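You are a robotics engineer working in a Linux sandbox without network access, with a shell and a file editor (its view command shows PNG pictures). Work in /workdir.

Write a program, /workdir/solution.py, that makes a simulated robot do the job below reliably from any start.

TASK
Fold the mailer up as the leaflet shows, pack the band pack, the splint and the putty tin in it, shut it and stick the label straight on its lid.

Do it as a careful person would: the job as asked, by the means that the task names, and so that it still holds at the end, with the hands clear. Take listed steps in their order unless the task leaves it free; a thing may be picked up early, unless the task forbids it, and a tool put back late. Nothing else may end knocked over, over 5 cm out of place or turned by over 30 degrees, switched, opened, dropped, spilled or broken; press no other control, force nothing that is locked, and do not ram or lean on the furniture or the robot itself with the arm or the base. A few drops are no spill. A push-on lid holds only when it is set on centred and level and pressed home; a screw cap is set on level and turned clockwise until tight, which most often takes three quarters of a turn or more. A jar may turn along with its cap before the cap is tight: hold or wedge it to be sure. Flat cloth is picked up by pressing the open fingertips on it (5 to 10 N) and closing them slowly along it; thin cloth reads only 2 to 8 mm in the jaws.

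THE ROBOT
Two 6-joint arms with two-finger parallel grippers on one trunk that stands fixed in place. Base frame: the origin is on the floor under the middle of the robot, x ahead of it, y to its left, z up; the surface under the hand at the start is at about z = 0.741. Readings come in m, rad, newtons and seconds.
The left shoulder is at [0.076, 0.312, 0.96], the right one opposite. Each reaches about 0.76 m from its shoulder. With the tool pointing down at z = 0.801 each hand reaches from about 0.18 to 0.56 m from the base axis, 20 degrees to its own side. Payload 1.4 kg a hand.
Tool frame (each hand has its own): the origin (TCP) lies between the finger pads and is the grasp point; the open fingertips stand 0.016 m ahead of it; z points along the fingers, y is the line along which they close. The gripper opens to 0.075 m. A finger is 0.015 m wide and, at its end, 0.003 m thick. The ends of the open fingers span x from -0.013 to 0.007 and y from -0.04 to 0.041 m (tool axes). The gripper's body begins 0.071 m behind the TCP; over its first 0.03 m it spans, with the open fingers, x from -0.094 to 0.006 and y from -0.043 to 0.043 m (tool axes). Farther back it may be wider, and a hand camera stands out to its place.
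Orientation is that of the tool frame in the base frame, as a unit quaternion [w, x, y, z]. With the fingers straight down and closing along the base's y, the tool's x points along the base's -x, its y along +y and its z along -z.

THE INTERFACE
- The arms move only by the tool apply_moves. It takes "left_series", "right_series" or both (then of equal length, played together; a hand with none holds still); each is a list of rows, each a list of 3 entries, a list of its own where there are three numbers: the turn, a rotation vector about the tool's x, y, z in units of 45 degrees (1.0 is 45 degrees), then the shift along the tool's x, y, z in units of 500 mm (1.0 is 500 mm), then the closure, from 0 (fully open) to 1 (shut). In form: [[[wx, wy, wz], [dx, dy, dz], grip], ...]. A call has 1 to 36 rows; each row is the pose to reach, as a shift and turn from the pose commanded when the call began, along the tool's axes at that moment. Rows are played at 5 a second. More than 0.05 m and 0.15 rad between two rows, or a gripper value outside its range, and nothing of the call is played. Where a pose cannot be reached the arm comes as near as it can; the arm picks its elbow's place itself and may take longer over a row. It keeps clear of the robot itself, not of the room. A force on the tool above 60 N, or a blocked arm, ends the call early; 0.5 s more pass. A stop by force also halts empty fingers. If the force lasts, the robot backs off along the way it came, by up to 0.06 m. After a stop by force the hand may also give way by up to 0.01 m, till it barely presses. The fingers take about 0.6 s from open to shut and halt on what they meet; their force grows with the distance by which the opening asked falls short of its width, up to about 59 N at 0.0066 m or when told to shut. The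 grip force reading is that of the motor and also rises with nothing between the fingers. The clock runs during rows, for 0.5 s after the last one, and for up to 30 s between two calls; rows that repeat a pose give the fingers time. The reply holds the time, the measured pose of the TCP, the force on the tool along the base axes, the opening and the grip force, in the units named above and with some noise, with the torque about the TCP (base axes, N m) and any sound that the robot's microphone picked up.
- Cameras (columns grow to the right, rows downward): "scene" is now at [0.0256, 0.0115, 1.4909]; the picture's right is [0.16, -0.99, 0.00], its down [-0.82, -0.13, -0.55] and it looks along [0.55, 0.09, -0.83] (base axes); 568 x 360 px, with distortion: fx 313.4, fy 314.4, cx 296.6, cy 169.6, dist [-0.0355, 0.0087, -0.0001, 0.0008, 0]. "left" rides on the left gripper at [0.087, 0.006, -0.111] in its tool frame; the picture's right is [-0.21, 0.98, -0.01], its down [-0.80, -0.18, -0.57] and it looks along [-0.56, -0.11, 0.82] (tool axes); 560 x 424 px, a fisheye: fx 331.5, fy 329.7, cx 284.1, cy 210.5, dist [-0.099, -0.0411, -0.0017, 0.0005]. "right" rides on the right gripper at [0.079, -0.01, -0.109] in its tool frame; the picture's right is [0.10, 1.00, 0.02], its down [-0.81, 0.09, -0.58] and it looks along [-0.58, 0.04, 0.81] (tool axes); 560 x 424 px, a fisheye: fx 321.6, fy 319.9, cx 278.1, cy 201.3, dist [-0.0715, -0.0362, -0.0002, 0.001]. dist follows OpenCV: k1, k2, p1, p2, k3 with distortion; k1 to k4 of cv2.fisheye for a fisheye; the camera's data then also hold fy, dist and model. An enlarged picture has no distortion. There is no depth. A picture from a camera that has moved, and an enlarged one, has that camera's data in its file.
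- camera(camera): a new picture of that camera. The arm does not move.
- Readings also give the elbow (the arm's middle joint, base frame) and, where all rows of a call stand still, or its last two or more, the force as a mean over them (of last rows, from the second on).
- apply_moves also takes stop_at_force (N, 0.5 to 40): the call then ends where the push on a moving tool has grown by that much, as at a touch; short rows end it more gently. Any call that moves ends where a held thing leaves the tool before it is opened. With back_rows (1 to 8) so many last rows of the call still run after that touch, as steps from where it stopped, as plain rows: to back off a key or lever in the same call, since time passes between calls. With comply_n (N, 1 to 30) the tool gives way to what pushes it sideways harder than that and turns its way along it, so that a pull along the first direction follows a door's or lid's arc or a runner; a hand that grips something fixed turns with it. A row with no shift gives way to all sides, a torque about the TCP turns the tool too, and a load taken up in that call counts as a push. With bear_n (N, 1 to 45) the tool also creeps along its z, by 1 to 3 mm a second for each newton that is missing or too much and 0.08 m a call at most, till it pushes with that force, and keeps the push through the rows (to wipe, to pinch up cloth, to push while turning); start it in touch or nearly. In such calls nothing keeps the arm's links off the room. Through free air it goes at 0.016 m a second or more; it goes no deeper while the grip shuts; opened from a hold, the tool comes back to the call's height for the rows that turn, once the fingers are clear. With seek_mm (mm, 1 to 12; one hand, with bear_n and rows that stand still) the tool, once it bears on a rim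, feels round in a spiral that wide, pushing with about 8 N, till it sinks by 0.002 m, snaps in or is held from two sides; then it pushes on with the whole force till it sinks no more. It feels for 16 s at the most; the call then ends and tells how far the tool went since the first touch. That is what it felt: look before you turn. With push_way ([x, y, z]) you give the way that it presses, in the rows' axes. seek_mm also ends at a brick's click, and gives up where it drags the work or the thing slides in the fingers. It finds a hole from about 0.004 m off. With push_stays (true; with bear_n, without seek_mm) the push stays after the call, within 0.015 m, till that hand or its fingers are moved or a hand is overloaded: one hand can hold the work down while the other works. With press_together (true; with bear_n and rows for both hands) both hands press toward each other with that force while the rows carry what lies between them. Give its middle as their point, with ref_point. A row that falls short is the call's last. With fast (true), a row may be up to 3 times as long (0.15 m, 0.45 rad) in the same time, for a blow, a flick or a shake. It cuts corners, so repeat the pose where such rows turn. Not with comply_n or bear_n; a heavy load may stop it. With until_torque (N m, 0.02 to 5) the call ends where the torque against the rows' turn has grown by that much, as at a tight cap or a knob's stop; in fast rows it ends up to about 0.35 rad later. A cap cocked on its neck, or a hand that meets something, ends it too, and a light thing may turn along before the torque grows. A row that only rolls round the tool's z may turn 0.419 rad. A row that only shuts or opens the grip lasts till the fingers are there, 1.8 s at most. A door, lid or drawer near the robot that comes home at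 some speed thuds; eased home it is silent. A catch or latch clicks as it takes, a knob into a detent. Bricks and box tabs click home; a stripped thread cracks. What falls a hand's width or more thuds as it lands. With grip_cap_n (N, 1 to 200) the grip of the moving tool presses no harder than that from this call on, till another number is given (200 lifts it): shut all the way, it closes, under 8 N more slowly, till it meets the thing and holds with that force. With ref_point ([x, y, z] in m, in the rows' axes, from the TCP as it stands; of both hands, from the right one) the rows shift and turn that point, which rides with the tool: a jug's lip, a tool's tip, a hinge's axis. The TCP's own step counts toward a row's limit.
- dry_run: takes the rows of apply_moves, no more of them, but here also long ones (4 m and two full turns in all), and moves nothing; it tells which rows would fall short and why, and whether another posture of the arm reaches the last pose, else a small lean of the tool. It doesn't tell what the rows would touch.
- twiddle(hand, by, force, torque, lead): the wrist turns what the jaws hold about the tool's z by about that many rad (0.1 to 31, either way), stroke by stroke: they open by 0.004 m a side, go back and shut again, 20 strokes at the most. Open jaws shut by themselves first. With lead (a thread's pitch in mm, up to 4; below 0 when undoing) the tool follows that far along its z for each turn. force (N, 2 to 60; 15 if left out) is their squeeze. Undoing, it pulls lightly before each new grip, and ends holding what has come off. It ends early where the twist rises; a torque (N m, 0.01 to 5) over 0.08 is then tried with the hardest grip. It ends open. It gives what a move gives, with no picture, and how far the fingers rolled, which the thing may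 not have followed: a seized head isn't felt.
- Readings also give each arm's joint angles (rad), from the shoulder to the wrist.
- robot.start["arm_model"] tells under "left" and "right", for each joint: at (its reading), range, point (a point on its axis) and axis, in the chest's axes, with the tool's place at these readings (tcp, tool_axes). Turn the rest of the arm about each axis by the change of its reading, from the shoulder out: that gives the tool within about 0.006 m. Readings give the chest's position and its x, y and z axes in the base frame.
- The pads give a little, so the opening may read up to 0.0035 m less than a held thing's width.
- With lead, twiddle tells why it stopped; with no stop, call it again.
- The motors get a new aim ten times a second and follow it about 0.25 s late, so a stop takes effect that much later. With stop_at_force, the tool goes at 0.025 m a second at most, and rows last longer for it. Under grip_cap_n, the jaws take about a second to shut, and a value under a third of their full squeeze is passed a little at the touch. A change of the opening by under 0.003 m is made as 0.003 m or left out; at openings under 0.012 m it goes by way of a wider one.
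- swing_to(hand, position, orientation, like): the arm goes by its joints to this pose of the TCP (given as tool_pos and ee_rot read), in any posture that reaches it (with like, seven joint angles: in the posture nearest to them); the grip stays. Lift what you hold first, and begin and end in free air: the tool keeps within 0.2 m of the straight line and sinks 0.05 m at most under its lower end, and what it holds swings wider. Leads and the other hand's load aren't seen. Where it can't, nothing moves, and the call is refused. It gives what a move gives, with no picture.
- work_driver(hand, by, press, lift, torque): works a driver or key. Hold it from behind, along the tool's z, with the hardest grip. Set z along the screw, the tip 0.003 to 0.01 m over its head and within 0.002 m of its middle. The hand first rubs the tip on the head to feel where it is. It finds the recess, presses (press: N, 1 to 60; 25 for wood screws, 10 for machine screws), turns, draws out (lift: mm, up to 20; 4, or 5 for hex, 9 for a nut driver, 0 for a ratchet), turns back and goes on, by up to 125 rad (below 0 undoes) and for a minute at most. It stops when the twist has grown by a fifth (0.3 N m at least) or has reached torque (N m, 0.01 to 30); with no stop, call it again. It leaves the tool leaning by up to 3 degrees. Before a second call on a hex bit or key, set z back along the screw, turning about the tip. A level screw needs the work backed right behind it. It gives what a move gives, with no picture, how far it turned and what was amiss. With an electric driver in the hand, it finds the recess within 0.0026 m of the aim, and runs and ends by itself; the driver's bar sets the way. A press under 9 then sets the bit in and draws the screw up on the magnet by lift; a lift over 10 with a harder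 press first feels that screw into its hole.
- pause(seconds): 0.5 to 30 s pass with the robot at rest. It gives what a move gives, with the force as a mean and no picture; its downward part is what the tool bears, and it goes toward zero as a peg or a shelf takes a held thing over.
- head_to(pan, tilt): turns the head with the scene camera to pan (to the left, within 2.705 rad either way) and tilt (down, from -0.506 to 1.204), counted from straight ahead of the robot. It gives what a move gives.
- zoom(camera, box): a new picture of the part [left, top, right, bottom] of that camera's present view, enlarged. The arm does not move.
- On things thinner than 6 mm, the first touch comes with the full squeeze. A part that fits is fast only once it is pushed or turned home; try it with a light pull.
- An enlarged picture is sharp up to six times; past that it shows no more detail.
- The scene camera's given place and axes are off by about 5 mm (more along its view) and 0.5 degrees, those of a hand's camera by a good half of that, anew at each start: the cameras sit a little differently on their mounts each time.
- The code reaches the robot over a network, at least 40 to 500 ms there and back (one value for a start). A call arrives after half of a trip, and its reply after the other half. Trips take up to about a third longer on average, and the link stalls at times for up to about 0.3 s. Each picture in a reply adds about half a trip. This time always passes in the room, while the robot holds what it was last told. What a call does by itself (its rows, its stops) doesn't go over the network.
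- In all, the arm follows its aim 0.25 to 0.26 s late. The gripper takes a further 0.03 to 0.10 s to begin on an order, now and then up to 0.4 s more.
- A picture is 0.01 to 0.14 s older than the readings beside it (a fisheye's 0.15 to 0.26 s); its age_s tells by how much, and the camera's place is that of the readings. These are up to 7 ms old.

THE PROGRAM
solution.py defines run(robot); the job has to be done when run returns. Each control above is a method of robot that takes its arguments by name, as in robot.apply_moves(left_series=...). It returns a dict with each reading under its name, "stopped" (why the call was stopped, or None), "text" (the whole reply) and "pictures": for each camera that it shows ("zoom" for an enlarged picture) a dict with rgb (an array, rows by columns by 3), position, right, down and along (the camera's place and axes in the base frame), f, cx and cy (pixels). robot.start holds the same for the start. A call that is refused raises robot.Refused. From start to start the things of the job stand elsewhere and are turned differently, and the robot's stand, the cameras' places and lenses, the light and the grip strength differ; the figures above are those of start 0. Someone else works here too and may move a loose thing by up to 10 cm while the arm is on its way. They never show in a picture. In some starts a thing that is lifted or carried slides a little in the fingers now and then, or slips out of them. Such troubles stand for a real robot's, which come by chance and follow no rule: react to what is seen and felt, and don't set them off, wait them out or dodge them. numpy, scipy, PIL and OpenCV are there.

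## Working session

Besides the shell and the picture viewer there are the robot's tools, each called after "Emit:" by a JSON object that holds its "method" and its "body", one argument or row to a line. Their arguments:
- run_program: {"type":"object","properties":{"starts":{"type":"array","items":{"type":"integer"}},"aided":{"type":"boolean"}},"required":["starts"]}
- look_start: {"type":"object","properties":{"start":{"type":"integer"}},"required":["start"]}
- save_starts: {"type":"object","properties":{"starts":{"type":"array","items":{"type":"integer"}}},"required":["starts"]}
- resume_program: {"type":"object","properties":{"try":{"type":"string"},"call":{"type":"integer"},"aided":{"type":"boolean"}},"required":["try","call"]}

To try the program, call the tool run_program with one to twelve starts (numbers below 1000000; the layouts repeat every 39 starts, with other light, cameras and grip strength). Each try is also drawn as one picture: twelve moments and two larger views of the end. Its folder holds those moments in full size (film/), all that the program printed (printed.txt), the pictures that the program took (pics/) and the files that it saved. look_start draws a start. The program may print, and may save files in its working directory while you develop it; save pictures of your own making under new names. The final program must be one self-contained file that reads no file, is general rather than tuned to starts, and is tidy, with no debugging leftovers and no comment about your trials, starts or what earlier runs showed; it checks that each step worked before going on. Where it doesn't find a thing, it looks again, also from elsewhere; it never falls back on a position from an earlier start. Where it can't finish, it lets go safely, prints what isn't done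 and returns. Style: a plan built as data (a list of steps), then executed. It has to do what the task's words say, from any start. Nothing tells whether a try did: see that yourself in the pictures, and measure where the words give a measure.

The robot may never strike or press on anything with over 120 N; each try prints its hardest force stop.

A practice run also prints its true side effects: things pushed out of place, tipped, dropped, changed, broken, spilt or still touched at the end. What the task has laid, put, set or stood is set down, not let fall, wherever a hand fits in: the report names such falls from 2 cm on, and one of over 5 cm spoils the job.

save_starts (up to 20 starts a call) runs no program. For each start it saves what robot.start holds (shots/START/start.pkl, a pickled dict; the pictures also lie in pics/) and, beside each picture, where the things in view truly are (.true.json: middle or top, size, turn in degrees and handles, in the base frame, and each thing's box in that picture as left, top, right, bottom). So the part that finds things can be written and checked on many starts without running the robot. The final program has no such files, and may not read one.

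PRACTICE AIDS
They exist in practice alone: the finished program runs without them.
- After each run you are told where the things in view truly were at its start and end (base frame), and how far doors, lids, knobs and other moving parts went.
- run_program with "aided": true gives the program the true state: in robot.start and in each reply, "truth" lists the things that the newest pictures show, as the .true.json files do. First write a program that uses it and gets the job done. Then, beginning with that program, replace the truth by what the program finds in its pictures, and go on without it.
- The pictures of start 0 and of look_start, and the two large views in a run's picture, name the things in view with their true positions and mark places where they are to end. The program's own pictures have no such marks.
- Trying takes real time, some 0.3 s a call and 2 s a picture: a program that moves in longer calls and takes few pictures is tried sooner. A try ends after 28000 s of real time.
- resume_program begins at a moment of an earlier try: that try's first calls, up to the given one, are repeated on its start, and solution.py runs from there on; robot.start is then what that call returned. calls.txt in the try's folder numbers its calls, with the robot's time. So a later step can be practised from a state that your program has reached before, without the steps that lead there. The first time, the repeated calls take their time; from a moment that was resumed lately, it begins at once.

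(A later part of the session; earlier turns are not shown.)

```bash
cd /workdir && cat src/work.py
```

```text
# ---------------------------------------------------------------- working on the mailer

ROUGH_TABLE_HEIGHT = 0.741
BRACE = np.array([0.52, 0.52, 0])
PARKED = {hand: pose(axes(-EZ, -EX), (0.27, -0.45 * SIDE[hand], 1.0)) for hand in HANDS}


@dataclass
class Stroke:
    """Stops with the tool poses chosen for them."""

    hand: str
    stops: list
    poses: np.ndarray
    cost: float = 0.0

    def __getitem__(self, part):
        return Stroke(self.hand, self.stops[part], self.poses[part])


class Bench:
    """The robot together with what is known of the things on the table."""

    def __init__(self, rig):
        self.rig, self.arms, self.eyes = rig, rig.arms, Eyes(rig)
        self.mailer = level(0.4, 0, ROUGH_TABLE_HEIGHT, 0)
        self.seen = {name: 0.0 for name in PANELS}  # the creases as they were last measured
        self.angles = dict(self.seen)  # and as they should be by now
        self.edge = self.table_hue = self.label = None
        self.things, self.items = {}, {}  # points to keep clear of; the things to pack
        self.holds, self.clamps = {}, set()
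        self.achieved = set()  # what was heard or checked and is not looked at again
        self.passed, self.attempts = set(), Counter()  # of the plan's steps
        self.random = np.random.default_rng(0)
        self.whim = np.zeros((3, 3))  # a liking for other postures, after a failure

    def inland(self, points):
        """How far points are behind the table's near edge."""
        return points[..., 0] - self.edge[0] - self.edge[1] * points[..., 1]

    def put(self, name, item):
        self.items[name], self.things[name] = item, box_points(item.place, item.size)

    def shift(self, mailer):
        """Takes note of a new pose of the mailer, and of what is packed in it."""
        for name in self.achieved & set(ITEMS):
            self.put(name, replace(self.items[name], place=mailer @ inverse(self.mailer) @ self.items[name].place))
        self.mailer = mailer

    def rehearse(self, action, mailer, items=()):
        """Whether an action gets as far as its first move, with the mailer at a pose and only these loose things about."""
        def plan(hand, *choices):
            stroke = Bench.plan(trial, hand, *choices)
            trial.room(hand).route(PARKED[hand], stroke.poses[0], stroke.stops[0].closure, self.random)
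            return stroke

        def halt(*_):
            raise StopIteration

        trial = copy.copy(self)
        trial.mailer, trial.plan, trial.travel = mailer, plan, halt
        trial.things = {name: cloud for name, cloud in self.things.items() if name in items or name not in ITEMS}
        try:
            action(trial, 0)
        except Trouble:
            return False
        except StopIteration:
            pass
        return True

    def locked_creases(self):
        """The creases that are not measured: of what still lies flat, is locked or is hidden under the lid."""
        def flat(name):
            return not name or not self.angles[name] and not self.seen[name] and flat(PANELS[name][0])

        known = {name: self.angles[name] for name in PANELS if flat(name) or name in LID_PANELS[1:] and self.angles["lid"] > LOWERED}
        for hand in HANDS:
            if f"{hand} side" in self.achieved:
                known.update(zip(side_panels(hand), (89.6, 80, 99, 89.5, 89.5)))
        if {"left side", "right side"} <= self.achieved:
            known.update(front=89, back=90)
        return known

    def room(self, hand, angles=None, without=(), other=None):
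        """The room for a hand, with the other arm where it is, or at the given poses and closure."""
        points = [apply(self.mailer, raised_points({**self.angles, **(angles or {})}, without))]
        points += [cloud for name, cloud in self.things.items() if name not in without]
        arm = self.arms[OTHER[hand]]
        return Room(self.arms[hand], self.mailer[2, 3], np.vstack(points),
                    whole_arm(arm.hand, *(other or ([arm.at, arm.aim], arm.closure))))

    def plan(self, hand, *choices):
        """The best of several lists of stops, as a stroke. The other arm is taken to be out of the way."""
        found, trouble, other = [], None, (PARKED[OTHER[hand]], 1.0)
        for stops in choices:
            stops = [replace(stop, costs=stop.costs + np.sum(stop.poses[:, :3, :3] * self.whim, (1, 2))) for stop in stops]
            try:
                found.append((*plan_stroke(self.mailer, stops, (self.room(hand, stop.angles, stop.without, other)
                                                                for stop in stops)), stops))
            except Trouble as error:
                trouble = error
        if not found:
            raise trouble
        poses, cost, stops = min(found, key=lambda entry: entry[1])
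        return Stroke(hand, stops, poses, cost)

    def plan_either(self, stops_for):
        """The stroke of the hand that makes it more easily."""
        found = []
        for hand in HANDS:
            with contextlib.suppress(Trouble):
                found.append(self.plan(hand, stops_for(hand)))
        if not found:
            raise Trouble("neither hand has reach and room for the stroke")
        return min(found, key=lambda stroke: stroke.cost)

    def travel(self, hand, goal, closure=1.0):
        """Takes a hand through free air to a pose."""
        self.let_go(hand)
        arm = self.arms[hand]
        if arm.astray:
            self.rig.come_to_rest(hand)
        joints = self.room(hand).route(arm.aim, goal, min(closure, arm.closure), self.random)
        if not self.rig.follow(hand, joints, closure):
            raise Trouble(f"the {hand} hand was stopped on its way")

    def begin(self, stroke):
        """Travels to a stroke's first stop and gives the rest of it."""
        self.travel(stroke.hand, stroke.poses[0], stroke.stops[0].closure)
        return stroke[1:]

    def pushed(self, stroke, extra=0.0):
        return [pushing(stroke.hand, T, self.mailer[:3, :3] @ stop.force + extra, stop.at)
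                for stop, T in zip(stroke.stops, stroke.poses)]

    def play(self, *strokes, extra=0.0):
        """Plays a stroke, or two together; a hand that holds the mailer braces against the push."""
        paths = {stroke.hand: [(T, stop.closure) for stop, T in zip(stroke.stops, self.pushed(stroke, extra))]
                 for stroke in strokes}
        stops = strokes[0].stops
        for hand, (T, force) in self.holds.items():
            paths[hand] = [pushing(hand, T, force - self.mailer[:3, :3] @ (BRACE * stop.force)) for stop in stops]
        if not self.rig.move(paths, [stop.speed for stop in stops]):
            raise Trouble("a hand was stopped in its stroke")

    def short_of(self, stroke):
        return apply(stroke.poses[-1], TIP) - apply(self.arms[stroke.hand].at, TIP)

    def settle(self, stroke, most=4.0, repeats=3):
        """At a stroke's last stop, pushes on harder or softer (by so many newtons at most) till the tips are there."""
        way, extra = unit(np.diff(apply(stroke.poses[-2:], TIP), axis=0)[0]), 0.0
        for _ in range(repeats):
            lag = self.short_of(stroke) @ way
            if abs(lag) > MM:
                extra = np.clip(extra + 220 * lag, -most / 2, most)
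                self.play(stroke[-1:], extra=extra * way)
        return extra * way

    def home_in(self, hand, goal, within=0.8 * MM):
        """In free air, makes up for what the tool falls short of a pose."""
        arm = self.arms[hand]
        for _ in range(3):
            lag = apply(goal, TIP) - apply(arm.at, TIP)
            if not within < np.linalg.norm(lag) < 0.012:
                break
            self.rig.move({hand: [pose(None, 0.7 * lag) @ arm.aim]})

    def tip(self, hand):
        """Where the fingertips are in the mailer's frame, in mm."""
        return apply(inverse(self.mailer) @ self.arms[hand].at, TIP) / MM

    def holding_pose(self, hand, stop, strokes, press):
        """The best of a stop's poses for a hand that has to leave room for these strokes."""
        stops = [stop for stroke in strokes for stop in stroke.stops]
        poses = np.vstack([[*stroke.poses, *self.pushed(stroke)] for stroke in strokes])
        room = self.room(hand, without=stop.without, other=(poses, min(stop.closure for stop in stops)))
        swept = [raised_points({**self.angles, **passed.angles}, stop.without) for passed in stops]
        room.points = np.vstack([room.points, apply(self.mailer, np.vstack(swept))])
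        room.points = room.points[np.unique((room.points / 0.01).round(), axis=0, return_index=True)[1]]
        brace = -BRACE * max((stop.force for stop in stops), key=lambda force: math.hypot(*force[:2]))
        return plan_stroke(self.mailer, [replace(stop, force=brace - press * EZ)], [room])[0][0]

    def bear_down(self, hand, T, press):
        force = -press * EZ * 0.165 / max(0.165, gap(T, pushing(hand, T, -press * EZ))[0])
        for force in np.outer((1, 0.8, 0.6), force):
            self.holds[hand] = T, force
            if self.rig.move({hand: [pushing(hand, T, force * share) for share in (0, 0.2, 0.45, 0.7, 1)]},
                             [0.07, 0.1, 0.16, 0.16, 0.16]):
                return
        raise Trouble(f"the {hand} hand cannot hold the mailer down")

    def pinning(self, spots, *strokes, press=16, height=3):
        """A pose for the hand that these strokes leave free, with its shut tips on the mailer at one of the spots."""
        hand = OTHER[strokes[0].hand]
        spots = [spot for spot in spots if self.inland(apply(self.mailer, np.array([*spot, 0]) * MM)) > 0.022]
        if not spots:
            raise Trouble("the mailer has no table under it where it is to be held down")
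        like = near(2, self.mailer[:3, :3].T @ (0.15, 0.25 * SIDE[hand], -1), 45)
        return self.holding_pose(hand, either([touch((*spot, height), EZ, like) for spot in spots]), strokes, press)

    def hold(self, spots, *strokes, press=16, height=3):
        """Pins the mailer down for these strokes."""
        hand, T = OTHER[strokes[0].hand], self.pinning(spots, *strokes, press=press, height=height)
        self.travel(hand, pose(None, 0.02 * EZ) @ T)
        self.bear_down(hand, T, press)

    @contextlib.contextmanager
    def pinch(self, stroke):
        """Takes a panel between the fingers at a stroke's first stop, for as long as the rest of it is played."""
        self.clamp(stroke.hand, stroke.poses[0], 0, stroke.stops[0].closure)
        del self.holds[stroke.hand]
        yield stroke[1:]
        self.holds[stroke.hand] = stroke.poses[-1], np.zeros(3)
        self.let_go(stroke.hand)

    def clamp(self, hand, T, press, closure=closure_for(44)):
        """Holds the mailer by a panel."""
        self.travel(hand, T @ DRAWN_BACK, closure)
        self.rig.move({hand: [T]})
        self.home_in(hand, T, 2 * MM)
        self.rig.grip(hand, 1)
        self.clamps.add(hand)
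        self.bear_down(hand, T, press)

    def let_go(self, hand):
        if hand in self.holds:
            T, force = self.arms[hand].at, self.holds.pop(hand)[1]
            lift = pose(None, 0.022 * EZ)
            away = [lift @ T]
            if hand in self.clamps:
                self.clamps.remove(hand)
                away = [(goal, closure_for(44)) for goal in (T, T, T, T @ DRAWN_BACK, lift @ T @ DRAWN_BACK)]
            self.rig.move({hand: [pushing(hand, T, force * share) for share in (0.7, 0.45, 0.2, 0)] + away}, 0.16)

    def step_back(self):
        """Takes both hands out of the head camera's way."""
        for hand in sorted(HANDS, key=lambda hand: hand in self.holds):
            if gap(self.arms[hand].aim, PARKED[hand])[0] > 0.01:
                self.travel(hand, PARKED[hand])

    @contextlib.contextmanager
    def trying(self, what):
        """Parks the hands after a piece of work, however it went."""
        try:
            yield
            self.step_back()
        except Trouble as trouble:
            print(f"Could not {what}: {trouble}.")
            self.recover()

    def recover(self):
        """After trouble: takes the force off both hands, opens them a little, draws them back and parks them."""
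        self.holds, self.clamps = {}, set()
        for _ in range(3):
            with contextlib.suppress(Trouble):
                for hand, arm in self.arms.items():
                    if gap(arm.at, PARKED[hand])[0] > 0.03:
                        self.rig.come_to_rest(hand)
                        arm.load, loose = 0.0, closure_for(min(75, arm.opening / MM + 14 * (arm.opening > 1.5 * MM)))
                        self.rig.release(hand, loose)
                        ways = arm.at @ pose(None, self.random.normal(0, 0.015, (40, 3))) @ DRAWN_BACK
                        ways = pose(None, 0.015 * EZ) @ ways
                        self.rig.move({hand: [ways[np.argmax(self.room(hand).clearance(ways, loose))]]})
                return self.step_back()


def on_panel(name, x, y, angles, off=0, **more):
    """A stop with the fingertips on a panel's outside, at a place of the flat blank (mm), or so far off it."""
    place = folded(angles)[name]
    return touch(apply(place, np.array([x, y, -off]) * MM) / MM, -place[:3, 2], angles=angles, **more)


FINGER_EDGES = np.array([(x, side * (2.5 + 0.37 * back), 16 - back) for back in range(0, 50, 4)
                         for x in (7, -9 - 1.27 * back) for side in (-1, 1)]) * MM


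def behind(name, x, y, angles, like, off=0, **more):
    """A stop with shut fingers laid on a panel's outside, their tips over a place of the flat blank (mm)."""
    place, outline = folded(angles)[name], PANELS[name][3]
    costs = like(TURNS)
    turns = place[:3, :3].T @ TURNS[np.isfinite(costs)]
    flat = pose(turns, np.array([x, y, 0]) * MM - turns @ TIP)
    points = apply(flat, FINGER_EDGES)
    over = np.all((points[..., :2] > outline.min(0)[:2]) & (points[..., :2] < outline.max(0)[:2]), -1)
    depth = np.where(over, points[..., 2], 0).max(1)
    flat[:, 2, 3] -= depth + off * MM
    return Stop(place @ flat, costs[np.isfinite(costs)] + ((points[..., 2].max(1) + depth) / 0.03) ** 2, angles, **more)


def astride(name, x, y, angles, bends, ways, **more):
    """A stop with a finger on each face of a panel and the tips at a place of the flat blank (mm).

    bends: what the panel's own crease may be, the best first; ways: where the tool may point, in degrees from the blank's x.
    """
    ways = np.asarray(ways, float) * DEG
    turns = np.array([axes(z, s * np.cross(EZ, z)) for s in (1, -1) for z in rot(np.outer(ways, EZ)) @ EX])
    flat = pose(turns, np.array([x, y, 1.5]) * MM - turns @ TIP)
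    poses = np.vstack([folded({**angles, name: bend})[name] @ flat for bend in bends])
    costs = np.repeat(((np.array(bends) - bends[0]) / 25) ** 2, len(flat))
    return Stop(poses, costs, angles, grasps=np.tile(np.arange(len(flat)), len(bends)), **{"without": (name,), **more})
```

```bash
cd /workdir && cat src/shut.py && cat src/slide.py
```

```text
# ---------------------------------------------------------------- shutting the lid

SHUT = {"lid": 90, "tuck": 92, "left wing": 92, "right wing": 92, "front": 90, "back": 90}
LID_TOP = np.array([0, 0, 65]) * MM


def flap_spot(hand, flap, radius):
    """A place of the flat blank (mm) on a flap of the lid, so far from its crease."""
    return (SIDE[hand] * 20, 244 + radius) if flap == "tuck" else (SIDE[hand] * (92.2 + radius), 186)


def flap_bending(hand, flap, angles, over, rest, press):
    """Stops that take a flap of the standing lid by its faces, bend it over and let it go where it should rest."""
    s, now = SIDE[hand], angles[flap]
    skews, (radius, clear) = np.arange(20, 71, 10), (24, 88) if flap == "tuck" else (20, 65)

    def stop(angle, opening=0, back=0):
        grasp = astride(flap, *flap_spot(hand, flap, radius), {**angles, flap: angle}, [angle], 270 - s * skews,
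                        closure=closure_for(opening), force=(0, 0, 0 if opening else -press), speed=0.08)
        return replace(grasp, poses=grasp.poses @ pose(None, -back * MM * EZ), costs=np.tile((skews / 30 - 1.6) ** 2, 2))

    return ([stop(now, 40, min(clear, 72)), stop(now, 40), stop(now)] + [stop(angle) for angle in np.linspace(now, over, 6)[1:]]
            + [stop((over + rest) / 2), stop(rest), stop(rest, 40), stop(rest, 40, 5), stop(rest, 40, clear)])


def flap_nipping(hand, flap, angles, over, rest, push):
    """Stops that roll a bent flap over with one finger and nip it against the lid."""
    lid, now = folded(angles)["lid"][:3, :3], angles[flap]
    inward, out = lid[:, 2], lid @ np.cross(EZ, PANELS[flap][2])

    def stop(angle, off=0):
        then = {**angles, flap: angle}
        place = folded(then)[flap]
        point = apply(place, np.array([*flap_spot(hand, flap, 38), 0]) * MM) / MM + off * out
        opening = 38 * math.sin(max(angle, 90) * DEG) + np.interp(angle, (110, 135, 170), (16, 7, 2))
        like = both(near(2, -out, 70), near(1, inward, np.interp(angle, (90, 150), (30, 17)), True))
        return touch(point, -place[:3, 2], like, inward, angles=then, closure=closure_for(opening), speed=0.04,
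                     without=(flap, "lid"), force=-push * np.interp(angle, (now, now + 40, 130, 170), (0, 1, 0.8, 0)) * out)

    way = [stop(now, 22)] + [stop(angle) for angle in np.linspace(now, over, 7)]
    return way + eased([stop(rest, 30)] + [stop(angle) for angle in np.linspace(rest, over - 3, 4)])


def work_flaps(bench, *strokes):
    strokes = [bench.begin(stroke) for stroke in strokes]
    for part, dwell in ((slice(2), 0.5), (slice(2, -5), 6), (slice(-5, -2), 0.5)):
        bench.play(*(stroke[part] for stroke in strokes))
        bench.rig.wait(dwell)
    bench.play(*(stroke[-2:] for stroke in strokes))
    for stroke in strokes:
        flap = stroke.stops[-1].without[0]
        bench.angles[flap] = stroke.stops[-1].angles[flap]


def bend_wings(bench, attempt):
    """Bends both wings at once: their twists on the box then cancel."""
    work_flaps(bench, *(bench.plan(hand, flap_bending(hand, f"{hand} wing", bench.angles, 90, 48, 2)) for hand in HANDS))


def work_flap(bench, stroke):
    clamp_front(bench, stroke)
    work_flaps(bench, stroke)


def flatten_wing(bench, attempt, hand):
    """A wing that has got bent forward would catch the side wall as it rolls in."""
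    stroke = bench.plan(hand, flap_bending(hand, f"{hand} wing", bench.angles, -27, 0, 0))
    hold_tray(bench, stroke)
    work_flaps(bench, stroke)


def bend_tuck(bench, attempt):
    work_flap(bench, bench.plan_either(lambda hand: flap_bending(hand, "tuck", bench.angles, 86, 45, 3)))


def fold_tuck(bench, attempt):
    work_flap(bench, bench.plan_either(lambda hand: flap_nipping(hand, "tuck", bench.angles, 122 + 3 * attempt, 66, 5)))


def fold_wing(bench, attempt, hand):
    work_flap(bench, bench.plan(hand, flap_nipping(hand, f"{hand} wing", bench.angles, min(151 + 6 * attempt, 166), 95, 3.2)))


def lid_lowering(hand, angles):
    """Stops that roll the tuck over with one finger, nip it toward the lid and lower both till it is behind the front wall.

    That finger then swings up and out over the wall, while the other stays on the lid and presses it home.
    """
    def stop(lid, tuck, push=(0, 0), wider=0, upright=0, high=0):
        then, lean = {**angles, "lid": lid, "tuck": tuck}, max(lid - 17, -12)
        places, across = folded(then), rot(EX * lean * DEG) @ EY
        opening = (3 + 39 * math.sin(max(tuck, 90) * DEG)) / math.cos((lid - lean) * DEG)
        point = apply(places["tuck"], np.array([*flap_spot(hand, "tuck", 39), 0]) * MM) / MM + high * EZ
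        panel, finger, point = ("lid", EY, point + opening * across) if upright else ("tuck", -EY, point)
        turns, costs = leaning(-EY, lean - upright, (0,))
        return touch(point, -places[panel][:3, 2], lambda _: costs, finger, turns, angles=then, speed=0.05,
                     closure=closure_for(opening + wider), force=places["lid"][:3, :3] @ (0, -push[0], push[1]),
                     without=LID_PANELS + ("front",))

    lid, tuck = angles["lid"], angles["tuck"]
    tipped = lid + np.clip(0.45 * (90 - tuck), 5, 14)  # under the finger; much more, and the box would slide away
    rolling = zip((lid, tipped, tipped, (tipped + 9) / 2), np.linspace(tuck, 114, 4), (12, 9, 6, 0))
    return ([stop(lid, tuck, wider=16, high=35)] + [stop(a, b, (min(4, (b - tuck) / 11), 0), wider) for a, b, wider in rolling]
            + [stop(angle, 124, (np.interp(angle, (20, 45, 70), (2.4, 0.9, 0.5)), min(2.2, (angle - lid) / 17)))
               for angle in np.linspace(min(tipped + 4, 62), 72, 5)]
            + [stop(73, 122, (0.4, 2.5), 9, 28), stop(76, 122, (0.6, 3), 22, 50), stop(83, 122, (0.4, 4), 22, 57),
               stop(90, 122, (0, 5), 22, 64), stop(90, 122, (0, 12), 22, 64), stop(90, 122, (0, 0), 22, 64),
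               stop(60, 122, (0, 0), 30, 34, 70)])


def lid_pressing(angles):
    """Stops that press the lid down by its fold with the shut fingertips."""
    def stop(angle, press=0.0, off=0):
        return on_panel("lid", -25, 228, {**angles, "lid": angle}, off, like=near(2, (0.2, 0.15, -1), 30),
                        force=-press * EZ, without=("lid", "tuck"), speed=0.05)

    now = min(angles["lid"], 84)
    return ([stop(now, off=35), stop(now)] + [stop(angle, 2.5) for angle in np.linspace(now, 90, 4)[1:]]
            + [stop(90, 11), stop(90), stop(90, off=95)])


def shut_lid(bench, attempt):
    plan_labelling(bench)  # once the lid is down, the box cannot be moved
    stroke = bench.plan("left", lid_lowering("left", bench.angles))
    bench.play(bench.begin(stroke)[:4])
    bench.settle(stroke[:5], 3)
    if bench.short_of(stroke[:5])[2] < -8 * MM:
        bench.play(stroke[3::-1])
        raise Trouble("the tuck flap has not come between the fingers")
    bench.play(stroke[5:10])
    bench.play(stroke[10:-2], extra=bench.settle(stroke[:10], 2, 1))
    bench.rig.wait(6)
    bench.play(stroke[-2:])
    bench.angles.update(lid=90, tuck=100)


def press_lid(bench, attempt):
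    stroke = bench.plan("left", lid_pressing(bench.angles))
    bench.play(bench.begin(stroke)[:-2])
    bench.rig.wait(5 + 5 * attempt)
    bench.play(stroke[-2:])


# ---------------------------------------------------------------- putting the mailer where the hands can work

@dataclass
class Stand:
    """Where the mailer should lie for a step. Spots are (x, y, radius) in its frame, in mm."""

    ahead: float = None  # of the robot; with none, the mailer stays where it is
    bare: tuple = ()  # spots where the fingers need the bare table
    hidden: tuple = ()  # spots where nothing to be packed should be left
    yaw: float = -90


def carried_along(bench, stop, frames):
    """The same stop with the mailer at each of these poses."""
    return [replace(stop, poses=step @ stop.poses, without=tuple(PANELS)[1:])
            for step in inverse(bench.mailer) @ frames]


def within_reach(bench, frames):
    """Whether a hand could take the mailer's handle at these poses, with its wrist clear of the trunk."""
    found = np.zeros(frames.shape[:-2], bool)
    for hand in HANDS:
        for grasp in by_handle(hand, handle_of(bench), bench.angles, 68).poses[1:18:3]:
            T = frames @ grasp
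            found |= (solve_arm(hand, T)[1] > 0.1) & (apply(T, (-0.045, 0, -0.2))[..., 0] > 0.21)
    return found


def plan_dragging(bench, frames):
    """A stroke that takes the mailer by its handle along a way, as far as one hand can go with it."""
    handle, counts = handle_of(bench), {min(len(frames), most) for most in (12, 9, 7, 5, 4, 3, 2)}
    good_ends = np.append(within_reach(bench, frames[:-1]), True)
    for count, opening in product(sorted(counts, key=lambda count: (good_ends[count - 1], count), reverse=True), (44, 68)):
        for hand in nearer_hands(frames[count // 2] @ pose(None, PANELS[handle][3].mean(0))):
            way = carried_along(bench, by_handle(hand, handle, bench.angles), frames[1:count])
            with contextlib.suppress(Trouble):
                return bench.plan(hand, pinching([by_handle(hand, handle, bench.angles, opening), *way]))
    raise Trouble(f"no hand can draw the mailer by its {handle}")


def drag(bench, frames):
    stroke = plan_dragging(bench, frames)
    with bench.pinch(stroke) as rest:
        bench.play(rest)
        bench.home_in(stroke.hand, stroke.poses[-1], 3 * MM)
        bench.shift(frames[len(rest.stops)])


def outline_of(bench):
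    places = folded(bench.angles)
    return np.vstack([apply(places[name], along_outline(panel[3], 0.03)[0]) for name, panel in PANELS.items()])


def from_fixtures(bench):
    return distances(bench.things["feeder"], bench.things["leaflet"])


def best_place(bench, stand, action, content):
    """The pose of the mailer nearest to a stand's at which an action can be planned; content favours the present one."""
    here = np.array([*bench.mailer[:2, 3], yaw_of(bench.mailer)])
    scales = np.array([0.025, 0.06, 8 * DEG])
    wanted = np.array([stand.ahead, 0.04, stand.yaw * DEG]) + scales * bench.whim[0] * (1.5, 1, 0.5)
    offsets = np.stack(np.meshgrid(np.arange(-3, 6, 0.25), np.arange(-2, 4.5, 0.25), np.arange(-3, 3.1, 0.5)), -1).reshape(-1, 3)
    offsets = np.vstack([wrap(here - wanted) / scales, offsets])
    x, y, yaw = (wanted + offsets * scales).T
    places = level(x, y, bench.mailer[2, 3], yaw)
    far = from_fixtures(bench)
    spare = np.minimum(far[cells(apply(places, outline_of(bench)))].min(1) - 0.005,
                       bench.inland(apply(places, PANELS["floor"][3])).min(1))
    for spot in np.array(stand.bare) * MM:
        points = apply(places, spot * (1, 1, 0))
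        spare = np.minimum.reduce([spare, far[cells(points)] - spot[2], bench.inland(points) - 0.012])
    costs = np.where((spare > 0.008) & (x > 0.305), np.sum(offsets ** 2, 1) + np.maximum(0, 0.022 - spare) / 0.002, np.inf)
    costs[0] = np.sum(offsets[0] ** 2) if spare[0] > 0 else np.inf
    ranks = np.sqrt(costs)
    ranks[0] -= content
    for _ in range(30):
        k = np.argmin(ranks)
        if np.isfinite(ranks[k]) and bench.rehearse(action, places[k]):
            return places[k] if k else bench.mailer
        ranks[np.linalg.norm(offsets - offsets[k], axis=1) < 0.9] = np.inf
    raise Trouble("there is no place for the mailer where the hands have room")


def frames_through(bench, stations, counts):
    """Poses of the mailer along stations (x and y of its hub, its yaw), with so many steps between each two."""
    legs = [stations[..., k, None, :] + np.diff(stations, axis=-2)[..., k, None, :] * np.arange(1, count + 1)[:, None] / count
            for k, count in enumerate(counts) if count]
    x, y, yaw = np.moveaxis(np.concatenate([stations[..., :1, :], *legs], -2), -1, 0)
    return level(x, y, bench.mailer[2, 3], yaw) @ pose(None, -HUB)


def cells_swept(bench, frames):
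    return cells(apply(frames.reshape(-1, 4, 4), outline_of(bench)).reshape(*frames.shape[:-2], -1, 3))


def way_to(bench, goal):
    """Poses that take the mailer to a goal on the table, clear of the fixtures and past few loose things."""
    start, end = (np.append(apply(T, HUB)[:2], yaw_of(T)) for T in (bench.mailer, goal))
    turn = wrap(end[2] - start[2])
    vias = [start[:2], end[:2], *GRID[75:145:7, 160:280:8, :2].reshape(-1, 2)]
    stations = np.array([[start, (*via, start[2] + a * turn), (*via, start[2] + b * turn), (*end[:2], start[2] + turn)]
                         for via in vias for a, b in ((1, 1), (0, 1), (0.5, 0.5), (0, 0))])
    legs = np.linalg.norm(np.diff(stations, axis=1) * (1, 1, 0.17), axis=2)
    counts = 6, 10, 6
    frames = frames_through(bench, stations, counts)
    swept = cells_swept(bench, frames)
    steps = np.repeat(legs / counts, counts, 1)
    lag = np.clip(start[2] - np.unwrap(yaw_of(frames)), -8 * DEG, 8 * DEG)  # the card trails a turn of its handle
    pivot = PANELS[handle_of(bench)][3].mean(0)
    trailing = frames @ level(*pivot, lag) @ pose(None, -pivot)
    crowding = np.interp(from_fixtures(bench), (0.008, 0.016, 0.035), (8, 1, 0))
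    crowded = crowding[swept].sum(2) + 0.5 * crowding[cells_swept(bench, trailing)].sum(2)
    costs = np.sum(steps * (1 + crowded[:, 1:]), 1) + 0.01 * (legs > 0).sum(1)
    costs += 20 * np.maximum(0, 0.09 - bench.inland(stations).min(1))
    costs += 4 * (1 - within_reach(bench, frames[:, 1::2]).mean(1))
    costs += sum(0.1 * (distances(bench.things[name])[swept].min((1, 2)) < 0.012) for name in loose_items(bench))
    k = np.argmin(costs)
    return frames_through(bench, stations[k], np.ceil(legs[k] / 0.04 - 0.01).astype(int))


def spot_points(place, spots, scale=1.0):
    rings = np.vstack([share * rim_of((2, 2, 0), True)[0][::4] for share in (0.3, 0.65, 1)])
    return [apply(place, ((x, y, 0) + scale * radius * rings) * MM) for x, y, radius in spots]


def hindering(bench, action):
    """The fewest loose things without which an action can be planned."""
    loose = loose_items(bench)
    choices = (names for count in range(len(loose) + 1) for names in combinations(loose, count))
    return next((names for names in choices if bench.rehearse(action, bench.mailer, set(loose) - set(names))), ())


def bring_to(bench, attempt, stand, action):
    """Moves the mailer to the best place for an action, after taking loose things out of its way."""
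    if bench.angles != bench.seen:
        find_mailer(bench)
    for round_ in range(14):
        glance_at_items(bench)
        goal = best_place(bench, stand, action, 1.2 + 0.1 * round_) if stand.ahead and bench.angles["lid"] < LOWERED else bench.mailer
        frames = [goal] if goal is bench.mailer else way_to(bench, goal)
        needed = spot_points(frames[-1], stand.bare, 0.6 + 0.25 * attempt) + spot_points(frames[-1], stand.hidden)
        if len(frames) > 1:
            needed += [apply(blend(A, B, np.array([0.5, 1])), outline_of(bench)).reshape(-1, 3) for A, B in zip(frames, frames[1:])]
        from_needed, from_card = distances(*needed), distances(apply(bench.mailer, outline_of(bench)))
        in_the_way = [name for name in loose_items(bench) if from_needed[cells(bench.things[name])].min()
                      < min(0.012, from_card[cells(bench.things[name])].min())]
        if len(frames) == 1:
            in_the_way += hindering(bench, action)
        if not in_the_way and len(frames) == 1:
            return
        with bench.trying("make room"):
            if in_the_way:
                set_aside(bench, min(in_the_way, key=lambda name: bench.items[name].place[0, 3]), frames[-1], needed)
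            else:
                drag(bench, frames)
        find_mailer(bench)
```

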